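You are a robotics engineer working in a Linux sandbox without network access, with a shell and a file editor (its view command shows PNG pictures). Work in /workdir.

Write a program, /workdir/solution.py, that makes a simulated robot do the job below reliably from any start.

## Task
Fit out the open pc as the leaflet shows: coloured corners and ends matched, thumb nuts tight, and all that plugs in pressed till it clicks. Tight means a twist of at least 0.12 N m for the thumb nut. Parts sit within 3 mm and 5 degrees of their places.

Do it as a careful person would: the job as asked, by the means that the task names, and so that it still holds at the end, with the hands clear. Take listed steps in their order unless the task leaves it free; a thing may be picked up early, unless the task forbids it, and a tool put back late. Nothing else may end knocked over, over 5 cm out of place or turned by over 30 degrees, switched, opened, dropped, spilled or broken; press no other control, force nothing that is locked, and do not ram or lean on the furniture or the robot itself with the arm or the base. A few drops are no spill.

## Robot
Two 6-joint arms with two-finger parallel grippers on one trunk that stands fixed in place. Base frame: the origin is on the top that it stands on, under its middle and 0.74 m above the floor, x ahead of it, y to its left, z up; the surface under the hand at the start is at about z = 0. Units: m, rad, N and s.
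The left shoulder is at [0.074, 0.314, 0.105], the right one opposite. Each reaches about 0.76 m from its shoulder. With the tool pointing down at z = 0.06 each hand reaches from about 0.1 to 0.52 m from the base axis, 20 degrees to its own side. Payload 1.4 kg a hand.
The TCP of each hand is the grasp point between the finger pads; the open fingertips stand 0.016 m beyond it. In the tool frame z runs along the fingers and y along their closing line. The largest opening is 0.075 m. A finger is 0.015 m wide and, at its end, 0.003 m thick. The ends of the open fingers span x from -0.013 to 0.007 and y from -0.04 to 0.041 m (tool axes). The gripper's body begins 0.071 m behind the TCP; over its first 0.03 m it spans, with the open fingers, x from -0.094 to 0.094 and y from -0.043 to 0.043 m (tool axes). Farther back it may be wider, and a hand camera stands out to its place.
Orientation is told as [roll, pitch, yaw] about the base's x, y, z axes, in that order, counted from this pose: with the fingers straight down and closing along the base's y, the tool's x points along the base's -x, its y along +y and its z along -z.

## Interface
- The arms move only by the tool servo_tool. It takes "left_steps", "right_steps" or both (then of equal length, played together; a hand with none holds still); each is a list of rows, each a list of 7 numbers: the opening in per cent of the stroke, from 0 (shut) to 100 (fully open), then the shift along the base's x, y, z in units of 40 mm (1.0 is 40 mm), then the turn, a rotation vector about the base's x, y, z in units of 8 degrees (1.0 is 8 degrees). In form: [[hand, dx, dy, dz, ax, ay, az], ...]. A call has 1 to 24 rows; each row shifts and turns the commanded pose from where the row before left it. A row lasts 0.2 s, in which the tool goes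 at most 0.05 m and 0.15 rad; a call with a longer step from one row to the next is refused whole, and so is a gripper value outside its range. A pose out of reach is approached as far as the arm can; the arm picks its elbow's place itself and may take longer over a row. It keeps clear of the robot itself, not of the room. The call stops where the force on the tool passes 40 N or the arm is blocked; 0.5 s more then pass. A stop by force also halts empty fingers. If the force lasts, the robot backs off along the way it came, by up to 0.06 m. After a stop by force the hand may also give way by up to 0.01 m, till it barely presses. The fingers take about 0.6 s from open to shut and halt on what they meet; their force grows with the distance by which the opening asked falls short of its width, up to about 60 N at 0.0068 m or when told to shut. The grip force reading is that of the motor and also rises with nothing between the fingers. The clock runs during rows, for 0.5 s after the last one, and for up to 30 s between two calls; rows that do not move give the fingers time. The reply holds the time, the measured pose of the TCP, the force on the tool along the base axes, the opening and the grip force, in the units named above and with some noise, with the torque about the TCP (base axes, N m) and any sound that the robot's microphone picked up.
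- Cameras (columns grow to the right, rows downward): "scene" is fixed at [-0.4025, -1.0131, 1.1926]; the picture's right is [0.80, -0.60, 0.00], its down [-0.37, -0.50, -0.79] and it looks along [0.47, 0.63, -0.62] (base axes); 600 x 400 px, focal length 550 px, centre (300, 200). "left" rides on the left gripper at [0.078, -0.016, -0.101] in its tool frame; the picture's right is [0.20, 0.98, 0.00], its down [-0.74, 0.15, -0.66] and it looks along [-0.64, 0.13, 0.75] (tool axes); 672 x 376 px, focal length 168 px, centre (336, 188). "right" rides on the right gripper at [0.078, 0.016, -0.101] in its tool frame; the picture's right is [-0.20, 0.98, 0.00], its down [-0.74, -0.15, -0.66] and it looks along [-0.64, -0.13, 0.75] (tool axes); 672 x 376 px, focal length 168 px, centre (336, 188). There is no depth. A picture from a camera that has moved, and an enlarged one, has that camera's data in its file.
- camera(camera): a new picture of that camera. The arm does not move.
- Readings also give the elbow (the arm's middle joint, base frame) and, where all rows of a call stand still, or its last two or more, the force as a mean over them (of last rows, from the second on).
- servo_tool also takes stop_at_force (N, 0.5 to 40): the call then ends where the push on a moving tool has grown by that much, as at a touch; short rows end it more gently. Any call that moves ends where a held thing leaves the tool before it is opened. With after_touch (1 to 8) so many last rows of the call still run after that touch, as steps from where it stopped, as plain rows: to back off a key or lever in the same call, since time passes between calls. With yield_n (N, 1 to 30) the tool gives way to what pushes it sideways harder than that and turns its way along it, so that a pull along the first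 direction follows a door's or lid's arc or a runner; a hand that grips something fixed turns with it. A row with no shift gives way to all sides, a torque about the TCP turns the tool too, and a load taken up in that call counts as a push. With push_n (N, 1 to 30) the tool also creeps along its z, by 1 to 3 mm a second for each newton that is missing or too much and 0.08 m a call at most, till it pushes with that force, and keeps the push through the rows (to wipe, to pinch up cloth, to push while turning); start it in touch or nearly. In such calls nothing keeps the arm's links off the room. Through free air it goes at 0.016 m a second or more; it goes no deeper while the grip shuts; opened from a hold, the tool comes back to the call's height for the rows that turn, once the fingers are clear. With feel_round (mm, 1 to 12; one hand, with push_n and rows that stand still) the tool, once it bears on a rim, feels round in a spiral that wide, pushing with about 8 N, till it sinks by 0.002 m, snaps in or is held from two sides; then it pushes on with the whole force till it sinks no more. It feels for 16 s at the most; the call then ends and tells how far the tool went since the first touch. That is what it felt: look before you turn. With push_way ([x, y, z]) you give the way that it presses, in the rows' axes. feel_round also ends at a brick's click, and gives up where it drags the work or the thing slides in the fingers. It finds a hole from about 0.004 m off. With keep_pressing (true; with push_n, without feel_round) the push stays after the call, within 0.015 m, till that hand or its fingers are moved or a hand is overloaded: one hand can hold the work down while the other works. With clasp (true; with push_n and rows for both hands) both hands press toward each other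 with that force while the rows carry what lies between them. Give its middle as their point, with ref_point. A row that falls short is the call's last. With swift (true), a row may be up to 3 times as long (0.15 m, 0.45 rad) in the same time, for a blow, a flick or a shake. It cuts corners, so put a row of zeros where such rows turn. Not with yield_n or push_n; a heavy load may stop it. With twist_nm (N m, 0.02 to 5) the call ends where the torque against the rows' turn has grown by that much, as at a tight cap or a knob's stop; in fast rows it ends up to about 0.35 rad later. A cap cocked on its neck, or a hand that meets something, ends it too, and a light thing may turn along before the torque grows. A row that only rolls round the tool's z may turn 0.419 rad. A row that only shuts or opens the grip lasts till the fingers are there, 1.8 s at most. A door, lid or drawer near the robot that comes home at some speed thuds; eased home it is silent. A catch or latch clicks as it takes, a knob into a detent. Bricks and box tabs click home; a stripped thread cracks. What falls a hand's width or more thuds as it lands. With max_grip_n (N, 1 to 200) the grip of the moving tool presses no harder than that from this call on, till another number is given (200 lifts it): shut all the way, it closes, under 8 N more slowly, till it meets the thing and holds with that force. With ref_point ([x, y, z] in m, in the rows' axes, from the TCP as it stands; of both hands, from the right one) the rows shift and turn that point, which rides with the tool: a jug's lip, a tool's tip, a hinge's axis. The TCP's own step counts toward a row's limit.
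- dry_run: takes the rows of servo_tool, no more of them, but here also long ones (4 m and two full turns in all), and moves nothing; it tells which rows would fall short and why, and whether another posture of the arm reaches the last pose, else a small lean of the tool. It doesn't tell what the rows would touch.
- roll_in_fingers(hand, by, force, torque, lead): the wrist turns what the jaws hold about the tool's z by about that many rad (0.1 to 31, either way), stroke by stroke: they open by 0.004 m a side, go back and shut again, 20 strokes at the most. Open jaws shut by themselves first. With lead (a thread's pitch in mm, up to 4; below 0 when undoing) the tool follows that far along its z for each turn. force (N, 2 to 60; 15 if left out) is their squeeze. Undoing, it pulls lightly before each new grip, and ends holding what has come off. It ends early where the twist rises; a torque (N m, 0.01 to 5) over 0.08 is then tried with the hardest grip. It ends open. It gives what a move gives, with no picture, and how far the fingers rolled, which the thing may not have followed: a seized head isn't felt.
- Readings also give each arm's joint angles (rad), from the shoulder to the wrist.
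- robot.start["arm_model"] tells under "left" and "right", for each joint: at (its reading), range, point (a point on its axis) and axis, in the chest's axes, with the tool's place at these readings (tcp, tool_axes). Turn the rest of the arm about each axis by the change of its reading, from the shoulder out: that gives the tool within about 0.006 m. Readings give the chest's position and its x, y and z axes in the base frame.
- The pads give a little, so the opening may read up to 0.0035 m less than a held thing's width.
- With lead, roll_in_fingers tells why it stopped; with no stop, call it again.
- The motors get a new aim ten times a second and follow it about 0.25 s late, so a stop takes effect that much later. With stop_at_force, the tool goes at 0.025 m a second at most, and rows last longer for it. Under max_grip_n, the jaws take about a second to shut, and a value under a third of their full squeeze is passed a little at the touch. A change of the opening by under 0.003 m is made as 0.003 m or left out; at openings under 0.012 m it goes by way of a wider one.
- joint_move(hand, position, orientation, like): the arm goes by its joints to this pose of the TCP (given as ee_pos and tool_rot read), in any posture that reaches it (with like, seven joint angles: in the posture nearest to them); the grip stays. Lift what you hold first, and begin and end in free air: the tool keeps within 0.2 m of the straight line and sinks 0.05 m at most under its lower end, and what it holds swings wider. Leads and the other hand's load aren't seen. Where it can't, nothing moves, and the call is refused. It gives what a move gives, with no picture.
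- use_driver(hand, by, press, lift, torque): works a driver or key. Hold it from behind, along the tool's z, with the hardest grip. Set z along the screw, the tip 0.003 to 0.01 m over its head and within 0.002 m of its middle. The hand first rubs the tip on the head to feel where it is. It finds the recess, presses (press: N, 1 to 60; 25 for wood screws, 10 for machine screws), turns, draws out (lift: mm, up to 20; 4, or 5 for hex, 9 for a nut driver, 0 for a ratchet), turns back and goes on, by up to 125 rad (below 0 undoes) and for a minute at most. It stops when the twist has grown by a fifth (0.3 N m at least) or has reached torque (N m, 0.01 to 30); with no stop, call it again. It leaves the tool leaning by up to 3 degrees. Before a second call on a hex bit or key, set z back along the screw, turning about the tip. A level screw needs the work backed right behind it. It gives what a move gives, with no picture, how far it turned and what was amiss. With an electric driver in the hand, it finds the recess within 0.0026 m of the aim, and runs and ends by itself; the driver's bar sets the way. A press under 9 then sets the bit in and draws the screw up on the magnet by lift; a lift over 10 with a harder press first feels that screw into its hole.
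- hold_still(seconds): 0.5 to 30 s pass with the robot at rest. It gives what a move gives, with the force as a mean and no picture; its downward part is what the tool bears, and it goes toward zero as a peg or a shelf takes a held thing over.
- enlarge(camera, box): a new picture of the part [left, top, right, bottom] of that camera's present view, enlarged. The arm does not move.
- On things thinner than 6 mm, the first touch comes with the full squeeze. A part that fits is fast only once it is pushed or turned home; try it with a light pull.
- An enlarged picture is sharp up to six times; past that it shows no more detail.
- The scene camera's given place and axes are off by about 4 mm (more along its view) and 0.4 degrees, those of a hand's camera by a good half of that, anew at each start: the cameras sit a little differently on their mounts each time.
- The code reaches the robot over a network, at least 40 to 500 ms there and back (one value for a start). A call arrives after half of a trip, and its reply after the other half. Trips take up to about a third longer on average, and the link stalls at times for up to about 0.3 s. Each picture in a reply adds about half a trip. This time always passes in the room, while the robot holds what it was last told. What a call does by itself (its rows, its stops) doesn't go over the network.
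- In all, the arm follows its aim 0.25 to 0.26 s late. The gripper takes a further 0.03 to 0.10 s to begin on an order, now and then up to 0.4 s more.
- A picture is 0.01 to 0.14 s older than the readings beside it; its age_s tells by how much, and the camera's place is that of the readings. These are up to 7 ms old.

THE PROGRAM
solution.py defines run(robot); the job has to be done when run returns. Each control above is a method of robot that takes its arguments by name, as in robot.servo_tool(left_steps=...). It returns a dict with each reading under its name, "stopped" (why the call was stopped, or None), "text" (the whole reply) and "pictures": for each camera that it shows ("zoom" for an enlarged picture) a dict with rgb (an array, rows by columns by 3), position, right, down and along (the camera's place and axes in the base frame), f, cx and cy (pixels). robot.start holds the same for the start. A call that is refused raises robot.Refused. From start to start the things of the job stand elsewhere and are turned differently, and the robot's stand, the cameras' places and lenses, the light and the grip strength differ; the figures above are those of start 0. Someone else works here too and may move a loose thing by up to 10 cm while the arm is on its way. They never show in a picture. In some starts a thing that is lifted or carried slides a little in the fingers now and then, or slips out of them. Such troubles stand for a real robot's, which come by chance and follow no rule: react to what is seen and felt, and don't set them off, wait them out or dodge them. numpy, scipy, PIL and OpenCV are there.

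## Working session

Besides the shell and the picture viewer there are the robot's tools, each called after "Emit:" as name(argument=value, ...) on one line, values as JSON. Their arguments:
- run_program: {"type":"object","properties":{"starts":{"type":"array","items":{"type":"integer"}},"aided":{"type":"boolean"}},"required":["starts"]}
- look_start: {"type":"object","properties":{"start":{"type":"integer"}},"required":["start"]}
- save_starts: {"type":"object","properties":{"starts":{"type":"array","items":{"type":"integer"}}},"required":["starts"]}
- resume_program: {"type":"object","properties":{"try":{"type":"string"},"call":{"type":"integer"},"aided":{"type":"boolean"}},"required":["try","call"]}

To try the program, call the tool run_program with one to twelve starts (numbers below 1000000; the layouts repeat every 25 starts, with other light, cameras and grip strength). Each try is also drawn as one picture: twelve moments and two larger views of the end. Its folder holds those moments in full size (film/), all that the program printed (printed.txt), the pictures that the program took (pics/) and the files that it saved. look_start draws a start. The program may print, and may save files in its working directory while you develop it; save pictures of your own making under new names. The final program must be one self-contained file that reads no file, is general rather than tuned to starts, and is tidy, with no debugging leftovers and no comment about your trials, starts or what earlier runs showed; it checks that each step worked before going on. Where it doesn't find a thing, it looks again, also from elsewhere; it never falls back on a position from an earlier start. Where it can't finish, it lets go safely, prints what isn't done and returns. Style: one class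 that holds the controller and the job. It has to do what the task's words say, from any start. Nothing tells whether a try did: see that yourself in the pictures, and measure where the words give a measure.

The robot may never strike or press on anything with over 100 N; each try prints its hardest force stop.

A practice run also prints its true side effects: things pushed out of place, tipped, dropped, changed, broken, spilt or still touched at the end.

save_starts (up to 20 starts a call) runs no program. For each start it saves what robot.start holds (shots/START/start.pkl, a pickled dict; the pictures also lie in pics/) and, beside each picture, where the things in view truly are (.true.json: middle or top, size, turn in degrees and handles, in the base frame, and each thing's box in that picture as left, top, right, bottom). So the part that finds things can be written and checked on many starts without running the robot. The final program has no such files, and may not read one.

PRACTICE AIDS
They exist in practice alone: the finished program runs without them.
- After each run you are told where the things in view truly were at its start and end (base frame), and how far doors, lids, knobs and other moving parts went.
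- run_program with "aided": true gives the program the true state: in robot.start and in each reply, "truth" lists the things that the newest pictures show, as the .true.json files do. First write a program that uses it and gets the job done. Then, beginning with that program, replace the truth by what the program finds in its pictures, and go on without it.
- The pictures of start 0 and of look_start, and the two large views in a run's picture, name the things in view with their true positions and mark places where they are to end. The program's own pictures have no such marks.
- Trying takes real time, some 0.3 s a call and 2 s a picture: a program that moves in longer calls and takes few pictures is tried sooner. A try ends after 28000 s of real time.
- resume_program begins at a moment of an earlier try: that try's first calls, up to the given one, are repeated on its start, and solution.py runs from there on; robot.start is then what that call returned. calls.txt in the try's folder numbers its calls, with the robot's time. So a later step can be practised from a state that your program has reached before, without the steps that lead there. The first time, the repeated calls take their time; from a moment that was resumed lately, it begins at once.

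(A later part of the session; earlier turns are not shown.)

```bash
cd /workdir && diff src_c14/l_look.py src/l_look.py | cut -c1-220; diff src_c14/m_hand.py src/m_hand.py | cut -c1-200 | head -150; cat exp/t3.py; ls; ls runs 2>/dev/null | tail -5
```

```text
12c12,13
<         joints = self.viewpoints(other, np.tile(middle, (6000, 1)), (0.18, 0.55), 0.35 if middle[Z] < 0.1 else -0.2)[:400]
---
>         aloft = middle[Z] >= 0.1
>         joints = self.viewpoints(other, np.tile(middle, (9000, 1)), (0.18, 0.55), -0.2 if aloft else 0.3)[:600]
14c15
<         lines = points + np.geomspace(0.008, 0.16, 8)[:, None, None, None] * unit(sights)[:, None]
---
>         lines = points + np.geomspace(0.008, 0.2, 24)[:, None, None, None] * unit(sights)[:, None]
19c20
<         worth = free.all(0).mean(1) * parallax * (0.7 + np.abs(unit(sights) @ links.tool[:3, Y]))
---
>         worth = free.all(0).mean(1) * parallax * (np.abs(unit(sights) @ links.tool[:3, Y]) + (0.2 if aloft else 0.7))
21,24c22,24
<         best = np.argsort(-worth)[:200]
<         room = self.room_for(other, joints[best]) if len(best) else worth
<         costs = np.where(room > 0.04, -worth[best] * np.minimum(room + 0.05, 0.12), np.inf)
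<         if any(self.visit(other, goal, 3) for goal in joints[best[cheapest(costs)[:4]]]):
---
>         room = self.room_for(other, joints) if len(joints) else worth
>         costs = np.where((room > 0.04) & (worth > 0), -worth * np.minimum(room + 0.05, 0.12), np.inf)
>         if any(self.visit(other, goal, 3) for goal in joints[cheapest(costs)[:4]]):
60a61,65
>     def unseat(self, part, why):
>         """Enters that a part is not in its seat after all, so that it will be taken up again."""
>         part.kind, part.seat = tumbled(part.kind), None
>         raise Trouble(f"the {part.kind.name} {why}")
> 
74c79,81
<         """Tells from these views, its own hand's first, how a part sits in the fingers; only two views show a great change."""
---
>         """Tells from these views, its own hand's first, how a part sits in the fingers.
> 
>         Only a second view shows a great change, and of a round part only one from across the fingers."""
78c85,86
<         if any(unhidden(view, apply(guess, shape.skin)) > 0.4 for view in self.prepare(views[1:])):
---
>         across = lambda view: abs(unit(view.pose[:3, 3] - guess[:3, 3]) @ tool[:3, Y]) > 0.35 * load.part.kind.round
>         if any(across(view) and unhidden(view, apply(guess, shape.skin)) > 0.4 for view in self.prepare(views[1:])):
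116c124,126
<         options = options[np.argsort(length(options - arm.joints))[:100]]
---
>         tools = self.links(arm, options).tool
>         shown_well = 4 * np.abs(tools[:, :3, Y] @ unit(np.array([-0.2, -arm.side, 0.6]))) + 10 * arm.side * tools[:, Y, 3]
>         options = options[np.argsort(length(options - arm.joints) - shown_well)[:100]]
206,207c216
<             part.kind, part.seat = tumbled(part.kind), None
<             raise Trouble(f"the {part.kind.name} does not sit well")
---
>             self.unseat(part, "does not sit well")
18c18
<         arm.load = Record(part=part, pose=inverse(grip.pose), width=grip.width, sure=False, refused=False, found=0)
---
>         arm.load = Record(part=part, pose=inverse(grip.pose), width=grip.width, sure=False, refused=False, found=0, drifts=[])
199a200,201
>         if kind.proud and height < 0.5 * kind.proud:
>             self.unseat(part, "stands beside its stud")
206,208c208,211
<     def lodging(self, arm, seen):
<         """How high the held part stands over a place, and whether it has entered that or is on its rim."""
<         kind, local = arm.load.part.kind, inverse(seen) @ self.tool(arm) @ arm.load.pose
---
>     def lodging(self, arm, seen, margin=0):
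>         """How high the held part stands over its place as seen, and whether it has entered that or is squarely on its rim."""
>         load, kind = arm.load, arm.load.part.kind
>         local = inverse(seen) @ self.tool(arm) @ load.pose
210c213,214
<         near = kind.proud - (6 if kind.clicks else 3) * MM < height < kind.entry + 2.5 * MM and aside < (2.5 if kind.round else 3.5) * MM
---
>         near = (0.6 * kind.proud or -(6 if kind.clicks else 3) * MM) < height < kind.entry + 2.5 * MM
>         near &= aside < (2.5 if kind.round else 3.5) * MM + margin
212,213c216,235
<         trace('  seen', steps(seen, self.tool(arm) @ arm.load.pose), 'height %.1f' % (height / MM), 'F', arm.force, 'in' if entered else 'rim' if near else '')  #dbg
<         return Record(height=height, entered=entered, on_rim=near and not entered)
---
>         square = abs(local[X, 3]) < kind.snug * (1 + len(load.drifts) / 8)
>         trace('  seen', steps(seen, self.tool(arm) @ arm.load.pose), 'height %.1f' % (height / MM), 'F', arm.force, 'in' if entered else 'rim' if near and square else 'askew' if near else '')  #dbg
>         return Record(seen=seen, height=height, entered=entered, on_rim=near and square and not entered)
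> 
>     def touch_down(self, hands, place, seen, peck):
>         """Lowers the held part till it touches, allowing for how it has drifted on that way before; gives its lodging."""
>         arm, load, clicks = hands[0], hands[0].load, self.clicks
>         kind = load.part.kind
>         beside = lambda frame: (self.tool(arm) @ load.pose - frame)[:3, 3] * [1, 1, 0]
>         peck = peck * spin(Z, self.random.uniform(0, 2 * math.pi))[:, X] * [math.isinf(kind.snug), 1, 0]
>         aim = shifted(seen, seen[:3, :3] @ peck - sum(load.drifts) / (len(load.drifts) + 1))
>         self.steer(arm, holding(load, aim, kind.entry + 0.003), 0.5 * MM, [1, 1, 0.25])
>         self.creep(arm, holding(load, aim, -3 * MM), 3 * MM)
>         trace('touch aimed', (aim - seen)[:2, 3] / MM, 'click' if self.clicks > clicks else '')  #dbg
>         felt, drift = self.lodging(arm, seen), beside(aim) - beside(seen) / 2
>         if self.clicks > clicks:
>             return felt
>         seen = self.sight_seat(hands, place)
>         load.drifts.append(np.clip(drift + beside(seen) / 2, -2.5 * MM, 2.5 * MM))
>         return self.lodging(arm, seen, 3 * MM * (kind.round and felt.entered))
217,219c239,240
<         arm, clicks = hands[0], self.clicks
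<         load, kind = arm.load, arm.load.part.kind
<         seen, vain = self.sight_seat(hands, place), 0
---
>         arm, load, clicks, vain = hands[0], hands[0].load, self.clicks, 0
>         kind, seen = load.part.kind, self.sight_seat(hands, place)
221,232c242,243
<             aim = shifted(seen, peck * spin(Z, self.random.uniform(0, 2 * math.pi))[:, X])
<             self.steer(arm, holding(load, aim, kind.entry + 0.003), 0.5 * MM, [1, 1, 0.25])
<             self.creep(arm, holding(load, aim, -3 * MM), 3 * MM)
<             trace('touch', steps(seen, self.tool(arm) @ load.pose), 'F', arm.force, 'click' if self.clicks > clicks else '')  #dbg
<             for may_feel in (kind.force > FEEL, False):
<                 if self.clicks > clicks:
<                     self.relax(arm)
<                     return seen
<                 seen = self.sight_seat(hands, place)
<                 lodged = self.lodging(arm, seen)
<                 if not (may_feel and lodged.on_rim):
<                     break
---
>             lodged = self.touch_down(hands, place, seen, peck)
>             if self.clicks <= clicks and kind.force > FEEL and lodged.on_rim:
233a245,249
>                 if self.clicks <= clicks:
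>                     lodged = self.lodging(arm, self.sight_seat(hands, place))
>             seen = lodged.seen
>             if self.clicks > clicks:
>                 break
244,247c260,279
<                 vain += lodged.height > kind.entry + 2.5 * MM
<             self.withdraw(arm, (kind.entry + 4 * MM - min(lodged.height, kind.entry)) * UP, 2)
<             seen = self.sight_seat(hands, place)
<             if vain > 1 or not self.can_seat(arm, place):
---
>                 vain += not kind.proud - 2 * MM < lodged.height < kind.entry + 2.5 * MM
>             self.lift_out(arm, kind.entry - min(lodged.height, kind.entry))
>             if self.clicks <= clicks:
>                 seen = self.sight_seat(hands, place)
>             if self.clicks > clicks or vain > 1 or not self.can_seat(arm, place):
>                 break
>         if self.clicks <= clicks:
>             load.refused = True
>             raise Trouble(f"the {kind.name} does not go home")
>         self.press(arm, 0.6 * kind.force, np.zeros(3), self.clicks)
>         return seen
> 
>     def pull(self, arm, forces):
>         """Pulls the held part upward with one force after the other; tells whether it came free or clicked home."""
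>         joints, start, clicks = arm.joints, self.tool(arm), self.clicks
>         for force in forces:
>             halted = self.ease(arm, joints + deflection(arm.side, joints, force * UP), 2)["halt"]
>             gave = self.clicks > clicks or (arm.force[Z] > -7 and (self.tool(arm) - start)[Z, 3] > 7 * MM)
>             trace('   pull', force, 'moved', (self.tool(arm) - start)[:3, 3] / MM, 'F', arm.force, 'gave' if gave else '')  #dbg
>             if halted or gave:
249,250c281,311
<         load.refused = True
<         raise Trouble(f"the {kind.name} does not go home")
---
>         self.relax(arm)
>         return gave
> 
>     def hold_down(self, arm, point):
>         """Bears on the PC near a point with the shut fingertips, if there is a way to."""
>         try:
>             self.grip(arm, 0)
>             tool = self.plan_hold(arm, point)
>             self.go_near(arm, tool)
>             self.creep(arm, shifted(tool, -0.024 * UP), 6 * MM)
>             self.ease(arm, arm.joints + deflection(arm.side, arm.joints, -HOLD * UP), 2)
>             trace('holding down', (self.tool(arm) - tool)[:3, 3] / MM, 'F', arm.force, 'at', apply(inverse(self.pc.pose) @ tool, TIP * UP) / MM, 'tilt %.0f' % (math.acos(-tool[Z, Z]) / DEG))  #dbg
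>         except self.mishaps as trouble:
>             print(f"The PC is not held down: {trouble}.")
>             isinstance(trouble, (ValueError, IndexError)) and print('CRASH', _tb.format_exc()[-1200:])  #dbg
> 
>     def lift_out(self, arm, depth):
>         """Lifts the held part from this depth out of its seat; where it sticks, the other hand holds the PC down."""
>         other, part, clicks = self.other(arm), arm.load.part, self.clicks
>         if depth < MM or not part.kind.clicks:
>             self.withdraw(arm, (depth + 4 * MM) * UP, 2)
>         elif not self.pull(arm, [12]):
>             self.hold_down(other, part.pose[:3, 3])
>             gave = self.pull(arm, [17, 22, 26, 30, 34, 38])
>             self.relax(other)
>             self.withdraw(other, 0.5 * HOVER * UP)
>             if not gave:
>                 self.release(arm)
>                 raise Impasse(f"the {part.kind.name} is stuck half way in its seat")
>             if self.clicks <= clicks:
>                 raise Trouble(f"the {part.kind.name} jammed and was drawn out again")
322a384,386
>         nut.misses += stops < 2
>         if nut.misses > 1 and height < 1.8 * MM and stops < 2:
>             self.unseat(nut, "turns without getting tight")
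def go(robot):
    a=known(robot)
    if a.start_no not in (64,75): Assembler.tighten=lambda s,n: True
    return job(a,[0,1,2],330,520)
def run(robot):
    quietly(lambda: go(robot))
__pycache__
dev
exp
final.sh
mk.sh
pics
runs
shots
solution.py
src
src_c10
src_c11
src_c12
src_c13
src_c14
src_c15
src_c16
src_c6
src_c7
src_c8
src_c9
start0
survey.py
survey2.py
x_start19
x_start2
x_start3
x_start7
x_start9
```

```bash
cd /workdir && sed -n 80,100p src/c_models.py; sed -n 148,200p src/c_models.py; ls runs | head; ls runs | wc -l
```

```text
        solids += rod("black", 22.5 * i, 22.5 * j, [(27.6, 2), (32, 2), (34.8, 0.7)], 12)
    return body(solids)


def nut_shape():
    return body(rod("yellow", 0, 0, [(0, 5.4), (26.1, 5.4)], 24) + rod("yellow", 0, 0, [(26.1, 8.35), (38, 8.15)], 24))


def cooler_fan_shape():
    solids = box("black", (-28, 28), (-28, 28), (0, 15))
    solids += rod("any", 0, 0, [(-0.05, 26), (15.05, 26)], 32) + rod("red", 0, 0, [(-0.1, 11), (15.1, 11)], 24)
    for i, j in SIGNS:
        solids += rod("any", 22.5 * i, 22.5 * j, [(-0.05, 2.5), (15.05, 2.5)], 12)
    return body(solids)


def case_fan_shape():
    return body(box("black", (-28, 28), (-7.5, 7.5), (0, 56)) + rod("any", 0, 28, [(-7.55, 26), (7.55, 26)], 32, Y)
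                + rod("white", 0, 28, [(-7.6, 11), (7.6, 11)], 24, Y))


    """A kind of thing.

    marks are the paints by which it is spotted, doubles the quarter turns after which it looks much
    the same, heights those of what it may rest on and rests its leans about y there. It enters its
    seats in the PC, or on another part as its base, over entry mm, in any of symmetry turns, and is
    pressed with up to force N; a nut then stands proud mm over its seat. It jams where it enters
    more than snug mm off along its x. One that stands can be set down."""
    turns = pose(spin(Z, np.arange(symmetry) * 2 * math.pi / symmetry))
    usual = spin(Y, np.array(rests) * DEG)
    return Record(name=name, shape=shape, marks=marks, seats=np.array(seats) * MM, entry=entry * MM, turns=turns,
                  skin=skin(shape.solids, 5 * MM), grips=grips_of(shape, sites, turns), doubles=doubles, heights=heights,
                  rests=usual, usual=usual, leans=int(any(rests)), stands=stands, base=base,
                  force=force, clicks=clicks, proud=proud * MM, snug=snug * MM, slant=(12 if proud else 4) * DEG,
                  round=symmetry > 4)


def tumbled(kind):
    """The same kind of thing after a fall: it may lie on any side, and in the PC as well."""
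    sides = np.r_[kind.rests, spin(Y, np.array([0, 90, -90, 180]) * DEG), spin(X, np.array([90, -90]) * DEG)]
    return kind if kind.leans > 1 else Record(**{**vars(kind), "rests": sides, "leans": 2, "heights": (0, 0, 8, 12, 20, 30)})


@functools.lru_cache(1)
def part_kinds():
    """The parts in the leaflet's order."""
    return [
        kind("processor", processor_shape(), ["yellow"], [(*SOCKET, 19)],
             [site(0, 0, 0.8, axis, 37.6, depth) for axis in (X, Y) for depth in (2.5, 4.5)]
             + [site(x, y, 2.4, Z, 4.7, 4, 2) for x, y in ((11, 0), (-11, 0), (0, 11), (0, -11))],
             entry=3, doubles=(1, 2, 3), heights=(20,), stands=True),
        kind("large heat sink", large_sink_shape(), ["metal"], [(*SOCKET, 24)],
             [site(0, 0, 18, axis, 56, 7) for axis in (X, Y)] + [site(0, 0, 1.3, axis, 34, 0.5, 6) for axis in (X, Y)]
             + [site(x, y, 4.2, Z, 3, 5, 4) for x, y in ((38, 0), (0, 38))]
             + [site(0, 16, 20, X, 56, 7, 1), site(16, 0, 20, Y, 56, 7, 1)],
             entry=14, symmetry=2, doubles=(1,), heights=(0,), stands=True),
        kind("thumb nut", nut_shape(), ["yellow"], [(*stud, 29.8) for stud in STUDS],
             [site(0, 0, 32, Y, 16.6, 4.5), site(0, 0, 8, Y, 10.8, 3.5), site(0, 0, 14, Y, 10.8, 3.5)],
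             entry=10.5, symmetry=8, doubles=(2,), heights=(0, 0, 8), rests=(83.6,), force=2, proud=4.2),
        kind("red cooler fan", cooler_fan_shape(), ["red"], [(*SOCKET, 51.6)],
             [site(0, 0, 8, Y, 56, 4), site(-19, 0, 8, Y, 56, 4, 1), site(19, 0, 8, Y, 56, 4, 1), site(21, 21, 7.5, Z, 15, 6, 2)],
             entry=7, symmetry=4, stands=True, base="large heat sink", force=FIRM, clicks=True),
        kind("small heat sink", small_sink_shape(), ["blue"], [(-78.2, -33.9, 13)],
             [site(0, 0, 13, axis, 30, 5) for axis in (X, Y)] + [site(x, 0, 15, Y, 30, 4, 1) for x in (-9, 9)]
             + [site(0, y, 15, X, 30, 4, 1) for y in (-9, 9)] + [site(0, 0, 10, Z, 20, 4, 2)],
             entry=5.2, symmetry=2, doubles=(1,), stands=True, force=FIRM, clicks=True),
        kind("case fan", case_fan_shape(), ["black"], [(50.1, 122.8, 12)],
             [site(0, 0, 44, X, 56, 8)] + [site(x, 0, 47, Y, 15, 9) for x in (0, 20)] + [site(20, 0, 14, Y, 15, 6)]
             + [site(0, 0, z, X, 56, 4, 0.5) for z in (10, 28, 46)] + [site(x, 0, 28, Z, 56, 4, 0.5) for x in (0, 18)],
             entry=16, symmetry=2, heights=(8,), force=12),
        kind("memory module", memory_shape(), ["red"], [(22.05, y, 13.5) for y in (-20.5, -46.4)],
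             [site(x, 0, 26, Y, 6.6, 8) for x in (0, -20, 20, -48, 48)]
             + [site(x, 0, 17.75, Z, 35.5, 3, 1) for x in (0, -30, 30, -55, 55)],
             entry=6.5, doubles=(2,), heights=(11,), force=FIRM, clicks=True, snug=0.65),
002_start1
003_start0
004_start0
005_start0
006_start0
007_start0
008_start0
009_start0
009_start2
009_start5
224
```

```bash
cd /workdir && cat src/d_vision.py | cut -c1-200
```

```text
# ---------------------------------------------------------------- seeing shapes

def project(view, points):
    """Pixels (from the picture's corner) of points given in the camera's axes."""
    depth = np.maximum(points[..., 2:], 1e-3)
    return points[..., :2] / depth * view.f + view.centre


def rays(view, pixels):
    flat = (np.asarray(pixels, float) - view.centre) / view.f
    return np.concatenate([flat, np.ones(flat.shape[:-1] + (1,))], -1)


def sample(image, pixels):
    """The image's values at rows of pixels."""
    at = (pixels - 0.5).astype(np.float32)
    values = cv2.remap(image, at[..., 0], at[..., 1], cv2.INTER_LINEAR, borderMode=cv2.BORDER_REPLICATE)
    return values.astype(np.float32)


def tones(rgb, white):
    """Log brightness and log colour ratios, all zero for the table's own grey."""
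    scaled = np.log(rgb / white.astype(np.float32) + 0.08) - np.float32(math.log(1.08))
    red, green, blue = scaled[..., 0], scaled[..., 1], scaled[..., 2]
    return np.stack([(red + green + blue) / 3, red - green, blue - green], -1)


def likeness(tone, paint):
    """How well tones match a paint, from 0 to 1."""
    spec = PAINT_TABLE[paint]
    off = ((tone[..., 0] - spec[..., 0]) / spec[..., 3]) ** 2
    off += ((tone[..., 1] - spec[..., 1]) ** 2 + (tone[..., 2] - spec[..., 2]) ** 2) / spec[..., 4] ** 2
    return 1 / (1 + (off / 3) ** 2)


def cast(view, scene, pixels):
    """What the pixels see of a scene, a list of (shape, its pose in the camera's axes)."""
    direction = rays(view, pixels)
    count = len(direction)
    hit = Record(depth=np.full(count, np.inf), thing=np.full(count, -1), solid=np.full(count, -1),
                 paint=np.zeros(count, int), normal=np.zeros((count, 3)))
    for index, (shape, frame) in enumerate(scene):
        eye = inverse(frame)[:3, 3]
        local = direction @ frame[:3, :3]
        corners = apply(frame, shape.corners)
        flat = project(view, corners)
        low, high = flat.min(1), flat.max(1)
        inside = ((pixels[:, 0] >= low[:, :1]) & (pixels[:, 0] <= high[:, :1])
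                  & (pixels[:, 1] >= low[:, 1:]) & (pixels[:, 1] <= high[:, 1:]))
        for k in np.nonzero(inside.any(1) & (corners[..., 2].max(1) > 0))[0]:
            chosen, solid = np.nonzero(inside[k])[0], shape.solids[k]
            slope = local[chosen] @ solid.planes[:, :3].T
            slope[np.abs(slope) < 1e-12] = 1e-12
            reach = -(solid.planes[:, :3] @ eye + solid.planes[:, 3]) / slope
            entry = np.where(slope < 0, reach, -np.inf)
            near, far = entry.max(1), np.where(slope > 0, reach, np.inf).min(1)
            won = (near <= far) & (near > 0) & (near < hit.depth[chosen])
            chosen = chosen[won]
            hit.depth[chosen], hit.thing[chosen], hit.solid[chosen] = near[won], index, k
            hit.paint[chosen] = solid.paint
            hit.normal[chosen] = solid.planes[entry[won].argmax(1), :3] @ frame[:3, :3].T
    return hit


def outline(view, scene, most=500, spacing=7.0):
    """Points on the edges of the scene's first shape that show in the view, with the paints beside them."""
    shape, frame = scene[0]
    ends = apply(frame, shape.ends)
    normals = shape.normals @ frame[:3, :3].T
    facing = np.einsum("eij,ej->ei", normals, unit(ends.mean(1))) < 0
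    smooth = np.einsum("ej,ej->e", normals[:, 0], normals[:, 1]) > 0.8
    wanted = np.where(smooth, facing[:, 0] != facing[:, 1], facing.any(1))
    index = np.nonzero(wanted & (ends[..., 2].max(1) > 0.02))[0]
    flat = project(view, np.concatenate([ends[index, :, :2], np.maximum(ends[index, :, 2:], 0.02)], -1))
    counts = np.minimum(np.linalg.norm(flat[:, 1] - flat[:, 0], axis=1) / spacing, 400)
    counts = (counts + (index * 0.618) % 1).astype(int)
    edge = np.repeat(index, counts)
    part = (np.arange(len(edge)) - np.repeat(np.cumsum(counts) - counts, counts) + 0.5) / np.repeat(counts, counts)
    points = ends[edge, 0] + part[:, None] * (ends[edge, 1] - ends[edge, 0])
    pixels = project(view, points)
    keep = np.nonzero((points[:, 2] > 0.02) & (pixels > 5).all(1) & (pixels < view.size - 5).all(1))[0]
    stride = max(1, len(keep) // (3 * most))
    keep = keep[::stride]
    edge, points, pixels = edge[keep], points[keep], pixels[keep]
    along = unit(project(view, points + 1e-4 * unit(ends[edge, 1] - ends[edge, 0])) - pixels)
    across = along[:, ::-1] * [1, -1]
    hit = cast(view, scene, np.concatenate([pixels + k * across for k in (-2.5, -0.3, 0.3, 2.5)]))
    depth, thing, solid, paint = (a.reshape(4, -1) for a in (hit.depth, hit.thing, hit.solid, hit.paint))
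    normal = hit.normal.reshape(4, -1, 3)
    flush = np.abs(depth[1:3] - points[:, 2]) < 1.5 * MM
    seen = ((thing[1:3] == 0) & (solid[1:3] == shape.owner[edge]) & flush).any(0)
    seen &= (depth[1:3] > points[:, 2] - 1.5 * MM).all(0)
    plain = (paint[0] == paint[1]) & (paint[2] == paint[3])
    crease = (normal[1] * normal[2]).sum(1) < 0.7
    keep = np.nonzero(seen & plain & ((paint[1] != paint[2]) | crease))[0]
    count = stride * len(keep)
    if len(keep) > most:
        keep = keep[np.linspace(0, len(keep) - 1, most).astype(int)]
    return Record(local=apply(inverse(frame), points[keep]), pixels=pixels[keep], across=across[keep],
                  along=along[keep], paints=paint[1:3, keep].T, edge=edge[keep], count=count)


def find_edges(view, marks, reach, most=4):
    """For each outline point the likeliest picture edges across it: their offsets and merits."""
    steps = np.arange(-reach - 4, reach + 5)
    line = marks.pixels[:, None] + steps[:, None] * marks.across[:, None]
    profile = sum(sample(view.rgb, line + k * marks.along[:, None]) for k in (-2.0, 0.0, 2.0)) / 3
    slope = np.linalg.norm(profile[:, 5:-3] - profile[:, 3:-5], axis=2)
    before = tones((profile[:, 1:-7] + profile[:, 2:-6]) / 2, view.white)
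    after = tones((profile[:, 6:-2] + profile[:, 7:-1]) / 2, view.white)
    change = after - before
    contrast = np.minimum(np.linalg.norm(change, axis=2), 2.5 * slope / (profile[:, 4:-4].mean(2) + 12))
    first, second = marks.paints[:, :1], marks.paints[:, 1:]
    merit = contrast ** 2 / (contrast ** 2 + 0.15 ** 2) * likeness(before, first) * likeness(after, second)
    expected = PAINT_TABLE[second, :3] - PAINT_TABLE[first, :3]
    expected[..., 0] *= np.abs(expected[..., 0]) > 0.7
    size = np.linalg.norm(expected, axis=2)
    agree = (change * expected).sum(2) / (size + 1e-6) / (np.linalg.norm(change, axis=2) + 1e-6)
    known = (first > 0) & (second > 0) & (size > 0.3)
    merit *= np.where(known, np.clip(0.25 + 1.5 * agree, 0.03, 1), 1)
    peak = np.zeros(slope.shape, bool)
    peak[:, 1:-1] = (slope[:, 1:-1] >= slope[:, :-2]) & (slope[:, 1:-1] > slope[:, 2:])
    merit *= peak & (line[:, 4:-4] > 2).all(2) & (line[:, 4:-4] < view.size - 2).all(2)
    best = np.clip(np.argsort(-merit, 1)[:, :most], 1, slope.shape[1] - 2)
    left, mid, right = (np.take_along_axis(slope, best + k, 1) for k in (-1, 0, 1))
    offset = best - reach + np.clip(0.5 * (left - right) / np.minimum(left - 2 * mid + right, -1e-6), -0.5, 0.5)
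    return offset, np.take_along_axis(merit, best, 1)


def edge_motion(view, frame, marks):
    """Pixels that each outline point moves across its edge per step of the shape in its own axes."""
    points = apply(frame, marks.local)
    depth = points[:, 2:]
    pull = np.c_[marks.across, -(marks.across * points[:, :2]).sum(1, keepdims=True) / depth] * view.f / depth
    pull = pull @ frame[:3, :3]
    return np.c_[np.cross(marks.local, pull), pull]


def fit(views, shape, guess, spread, others=(), rounds=3, most=400):
    """Lays a shape's edges on those of the views.

    guess is its pose and spread the covariance of a step from there; others are shapes with poses
    that may hide it or lie behind it. Gives the pose, what the views tell of it, the count of
    points on its edges that show, and the share of these that were found."""
    prior = np.linalg.inv(spread)
    frame, unsure = guess, spread
    out = Record(pose=guess, information=np.zeros((6, 6)), found=0.0, count=0)
    for turn in range(rounds):
        rows, offsets, merits, count = [], [], [], 0
        for view in views:
            to_camera = inverse(view.pose)
            scene = [(s, to_camera @ f) for s, f in [(shape, frame), *view.own, *others]]
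            marks = outline(view, scene, most)
            if len(marks.edge) < 6:
                continue
            motion = edge_motion(view, scene[0][1], marks)
            sway = np.sqrt(np.einsum("ni,ij,nj->n", motion, unsure, motion))
            reach = int(np.clip(2.5 * np.percentile(sway, 80) + 3, 6, 70))
            offset, merit = find_edges(view, marks, reach, 6)
            rows.append(motion)
            offsets.append(offset)
            merits.append(merit)
            count += marks.count
        if not rows:
            return out
        motion, offset, merit = np.concatenate(rows), np.concatenate(offsets), np.concatenate(merits)
        step, information, found = settle(motion, offset, merit, prior, gap(guess, frame), unsure, turn == 0)
        frame = nudged(frame, step)
        out = Record(pose=frame, information=information, found=found, count=count)
        if turn > 0 and np.abs(motion @ step).max() < 1.0:
            break
        moved = np.outer(step, step) * 0.1
        unsure = np.linalg.inv(prior + information / 25) + moved
    return out


def settle(motion, offset, merit, prior, drift, unsure, search):
    """The step that brings most outline points onto good edges, tried from several beginnings."""
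    sway = math.sqrt(np.einsum("ni,ij,nj->", motion, unsure, motion) / len(motion))
    steps = np.zeros((1, 6))
    if search and sway > 1.5:
        root = np.linalg.cholesky(unsure)
        _, modes = np.linalg.eigh(root.T @ motion.T @ motion @ root)
        grid = np.linspace(-2.6, 2.6, int(np.clip(2.2 * sway, 7, 27)) // 2 * 2 + 1)
        trial = np.array(list(itertools.product(grid, grid))) @ (root @ modes[:, -2:]).T
        some = slice(None, None, max(1, len(motion) // 150))
        miss = offset[some] - (trial @ motion[some].T)[..., None]
        score = (merit[some] / (1 + (miss / max(2.0, 0.25 * sway)) ** 2)).max(2).mean(1)
        score = score.reshape(len(grid), -1).astype(np.float32)
        tops = np.nonzero((score >= cv2.dilate(score, np.ones((3, 3)))).ravel())[0]
        steps = np.r_[steps, trial[tops[np.argsort(-score.ravel()[tops])[:4]]]]
    share = min(1.0, 40 / len(motion))
    width = max(0.4 * sway, 2.0)
    for _ in range(16):
        miss = offset - (steps @ motion.T)[..., None]
        pull = merit * np.exp(-0.5 * (miss / width) ** 2)
        total = pull.sum(2) + 0.12
        weight = pull.sum(2) / total * share / width ** 2
        target = (pull * miss).sum(2) / total * share / width ** 2
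        information = (motion.T * weight[:, None]) @ motion
        slope = target @ motion - (steps + drift) @ prior
        steps = steps + np.linalg.solve(information + prior, slope[..., None])[..., 0]
        width = max(0.75 * width, 1.0)
    miss = offset - (steps @ motion.T)[..., None]
    found = (merit * np.exp(-0.5 * (miss / 1.5) ** 2)).max(2).mean(1)
    best = np.argmax(found - 0.004 * np.einsum("si,ij,sj->s", steps + drift, prior, steps + drift))
    return steps[best], information[best], float(found[best])



def root(information, floor):
    """Weights for a step, from what is known of it and the least doubt that remains."""
    return np.linalg.cholesky(np.linalg.inv(np.linalg.inv(information + np.eye(6)) + floor)).T


def on_level(view, pixels, height):
    """Where the rays of these pixels reach this height."""
    direction = rays(view, pixels) @ view.pose[:3, :3].T
    return view.pose[:3, 3] + direction * (height - view.pose[2, 3]) / np.minimum(direction[:, 2:], -1e-3)


def shown(view, points):
    """The share of these points that lie in the view."""
    pixels = project(view, apply(inverse(view.pose), points))
    return ((pixels > 0) & (pixels < view.size)).all(-1).mean(-1)


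def table_colour(views):
    """The colour in which a camera shows the grey table, from the pixels that look at its near part."""
    colours = []
    for view in views:
        ends = on_level(view, pixel_grid(view.size, 6).reshape(-1, 2), 0)
        colours.append(view.rgb[3::6, 3::6].reshape(-1, 3)[(np.abs(ends[:, :2] - [0.24, 0]) < [0.22, 0.6]).all(1)])
    colours = np.concatenate(colours).astype(np.float32)
    white = np.full(3, 140.0)
    for brightness, colour in ((0.8, 0.25), (0.6, 0.15), (0.5, 0.08), (0.4, 0.05)):
        tone = tones(colours, white)
        white = np.median(colours[(np.abs(tone[:, 0]) < brightness) & (length(tone[:, 1:]) < colour)], 0)
    return white
```

```bash
cd /workdir && cat dev/rp.py; cat /tmp/r1.py; ls runs | tail -14; ls runs/057_start66 | head -20; ls runs/057_start66 | wc -l; grep -h "felt" runs/056_*/log.txt | head -8 | cut -c1-330
```

```text
# replays the pictures of a run
exec(open('/workdir/dev/all.py').read())
import re
def pics_of(run):
    calls=[int(l.split()[0]) for l in open(f'/workdir/runs/{run}/calls.txt') if 'enlarge' in l]
    return dict(zip(calls,sorted(glob.glob(f'/workdir/runs/{run}/pics/*zoom.json'),key=lambda f:int(re.search(r'(\d+)_zoom',f)[1]))))
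def shot_of(f):
    d=json.load(open(f)); d['rgb']=cv2.imread(f[:-4]+'png')[...,::-1].copy(); return d
class Replay:
    Refused=Exception
    def __init__(s,shots): s.shots=shots; s.n=0
    def enlarge(s,camera,box): return dict(pictures=dict(zoom=s.shots[camera]))
def stage(a,P,n,holder,width):
    """sets the arms as they stood for the pair of pictures that ends with call n"""
    arm=a.arms[holder=='right']; other=a.other(arm); S={arm.name:shot_of(P[n-1]),other.name:shot_of(P[n])}
    for x in a.arms: x.joints=unchain(x.side,camera_pose(S[x.name])@inverse(x.given_mount))
    arm.width=width; a.robot=Replay(S); return arm,other
exec(open('/workdir/dev/rp.py').read())
import io,contextlib
os.makedirs('/tmp/mock',exist_ok=True); os.chdir('/tmp/mock')
def scan(run,state,ns,free=()):
    P=pics_of(run); ims=[]
    for n in ns:
        a=load(run+'/'+state); arm=next(x for x in a.arms if x.load); L=arm.load
        arm,other=stage(a,P,n,arm.name,.0153); a.chart(); shape=L.part.shape; a.feel_load(arm)
        with contextlib.redirect_stdout(io.StringIO()):
            if n in free: a.post_witness=lambda *k:[arm,other]; views=a.load_views(arm); others=[]
            else:
                seat=min(L.part.kind.seats,key=lambda s:length(apply(a.pc.pose,s)[:2]-L.part.pose[:2,3])); views=a.seat_views([arm,other],L.part,pose(position=seat)); others=a.scene()
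        tool=views[0].tool; d=inverse(tool)[:3,:3]@unit(views[-1].pose[:3,3]-apply(tool,PAD))
        print(run,n,'views',len(views),'sight',d.round(2)); head=apply(L.pose,[0,0,.033]); best=None
        for t in (-20,-14,-8,0,8,14,20):
            st=pose(position=head)@pose(spin(Y,t*DEG))@pose(position=-head)@L.pose
            s=fit(views,shape,tool@st,slack_of(st),others,5); p=inverse(tool)@s.pose
            per=[fit([v],shape,s.pose,doubt(.01,.01),others,1) for v in views]
            print('  %3d found %.2f count %4d credit %.2f'%(t,s.found,s.count,s.found*s.count**.35),'foot',((p-L.pose)[:3,3]*1e3).round(1),'head',((apply(p,[0,0,.033])-head)*1e3).round(1),[(round(q.found,2),int(q.count)) for q in per])
scan('056_start81','state_0497*',[398,425,508],[398,508])
x_start10
x_start11
x_start12
x_start13
x_start14
x_start15
x_start16
x_start17
x_start18
x_start19
x_start2
x_start3
x_start7
x_start9
calls.txt
film
film.png
log.txt
lookviews_0178_19.pk
lookviews_0267_19.pk
lookviews_0290_19.pk
lookviews_0315_19.pk
lookviews_0340_19.pk
lookviews_0365_19.pk
lookviews_0383_19.pk
lookviews_0404_19.pk
lookviews_0458_19.pk
lookviews_0481_19.pk
pics
printed.txt
raw.pk
solution.py
state_0053_after_0_0.pkl
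state_0105_after_1_0.pkl
136
[42] felt F [-1.9  3.1  9.6] {'stopped': None, 'time_s': 84.6, "left joints allow a turn about the tool's z of": [2.793, -1.396], 'the left tool went since the first touch': [-0.0001, 0.0, -0.0035], 'halt': None}
[97] felt F [ 1.  -0.4 11.9] {'stopped': None, 'time_s': 195.4, "left joints allow a turn about the tool's z of": [2.793, -1.396], 'the left tool went since the first touch': [0.0001, -0.0004, -0.0039], 'halt': None}
[40] felt F [-4.7  2.1  8.1] {'stopped': None, 'time_s': 86.1, "left joints allow a turn about the tool's z of": [2.443, -1.745], 'the left tool went since the first touch': [-0.0001, -0.0003, -0.002], 'halt': None}
[185] felt F [ 2.6 -1.3 11.3] {'stopped': None, 'time_s': 366.1, "left joints allow a turn about the tool's z of": [2.443, -1.745], 'the left tool went since the first touch': [-0.0001, 0.0, -0.0041], 'stops so far': 1, 'halt': None}
[253] felt F [-1.   0.1 -0.3] {'stopped': 'stopped in row 2 (left hand): it sank and bears again, or is held from two sides; the commanded pose is now the measured one', 'time_s': 496.3, "left joints allow a turn about the tool's z of": [2.443, -1.745], 'the left tool went since the first touch': [0.0002, 0.0, -0.0045], 'heard':
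[49] felt F [ 2.9 -1.2  9.3] {'stopped': None, 'time_s': 100.1, "left joints allow a turn about the tool's z of": [0.698, -1.396], 'the left tool went since the first touch': [0.0003, 0.0002, -0.0009], 'halt': None}
[95] felt F [-0.4  0.3 10.3] {'stopped': None, 'time_s': 197.8, "left joints allow a turn about the tool's z of": [1.222, -1.396], 'the left tool went since the first touch': [0.0001, -0.0001, -0.004], 'halt': None}
[221] felt F [-2.1 -0.1  9.7] {'stopped': None, 'time_s': 446.2, "left joints allow a turn about the tool's z of": [2.793, -1.222], 'the left tool went since the first touch': [-0.0003, 0.0002, -0.0036], 'halt': None}
```

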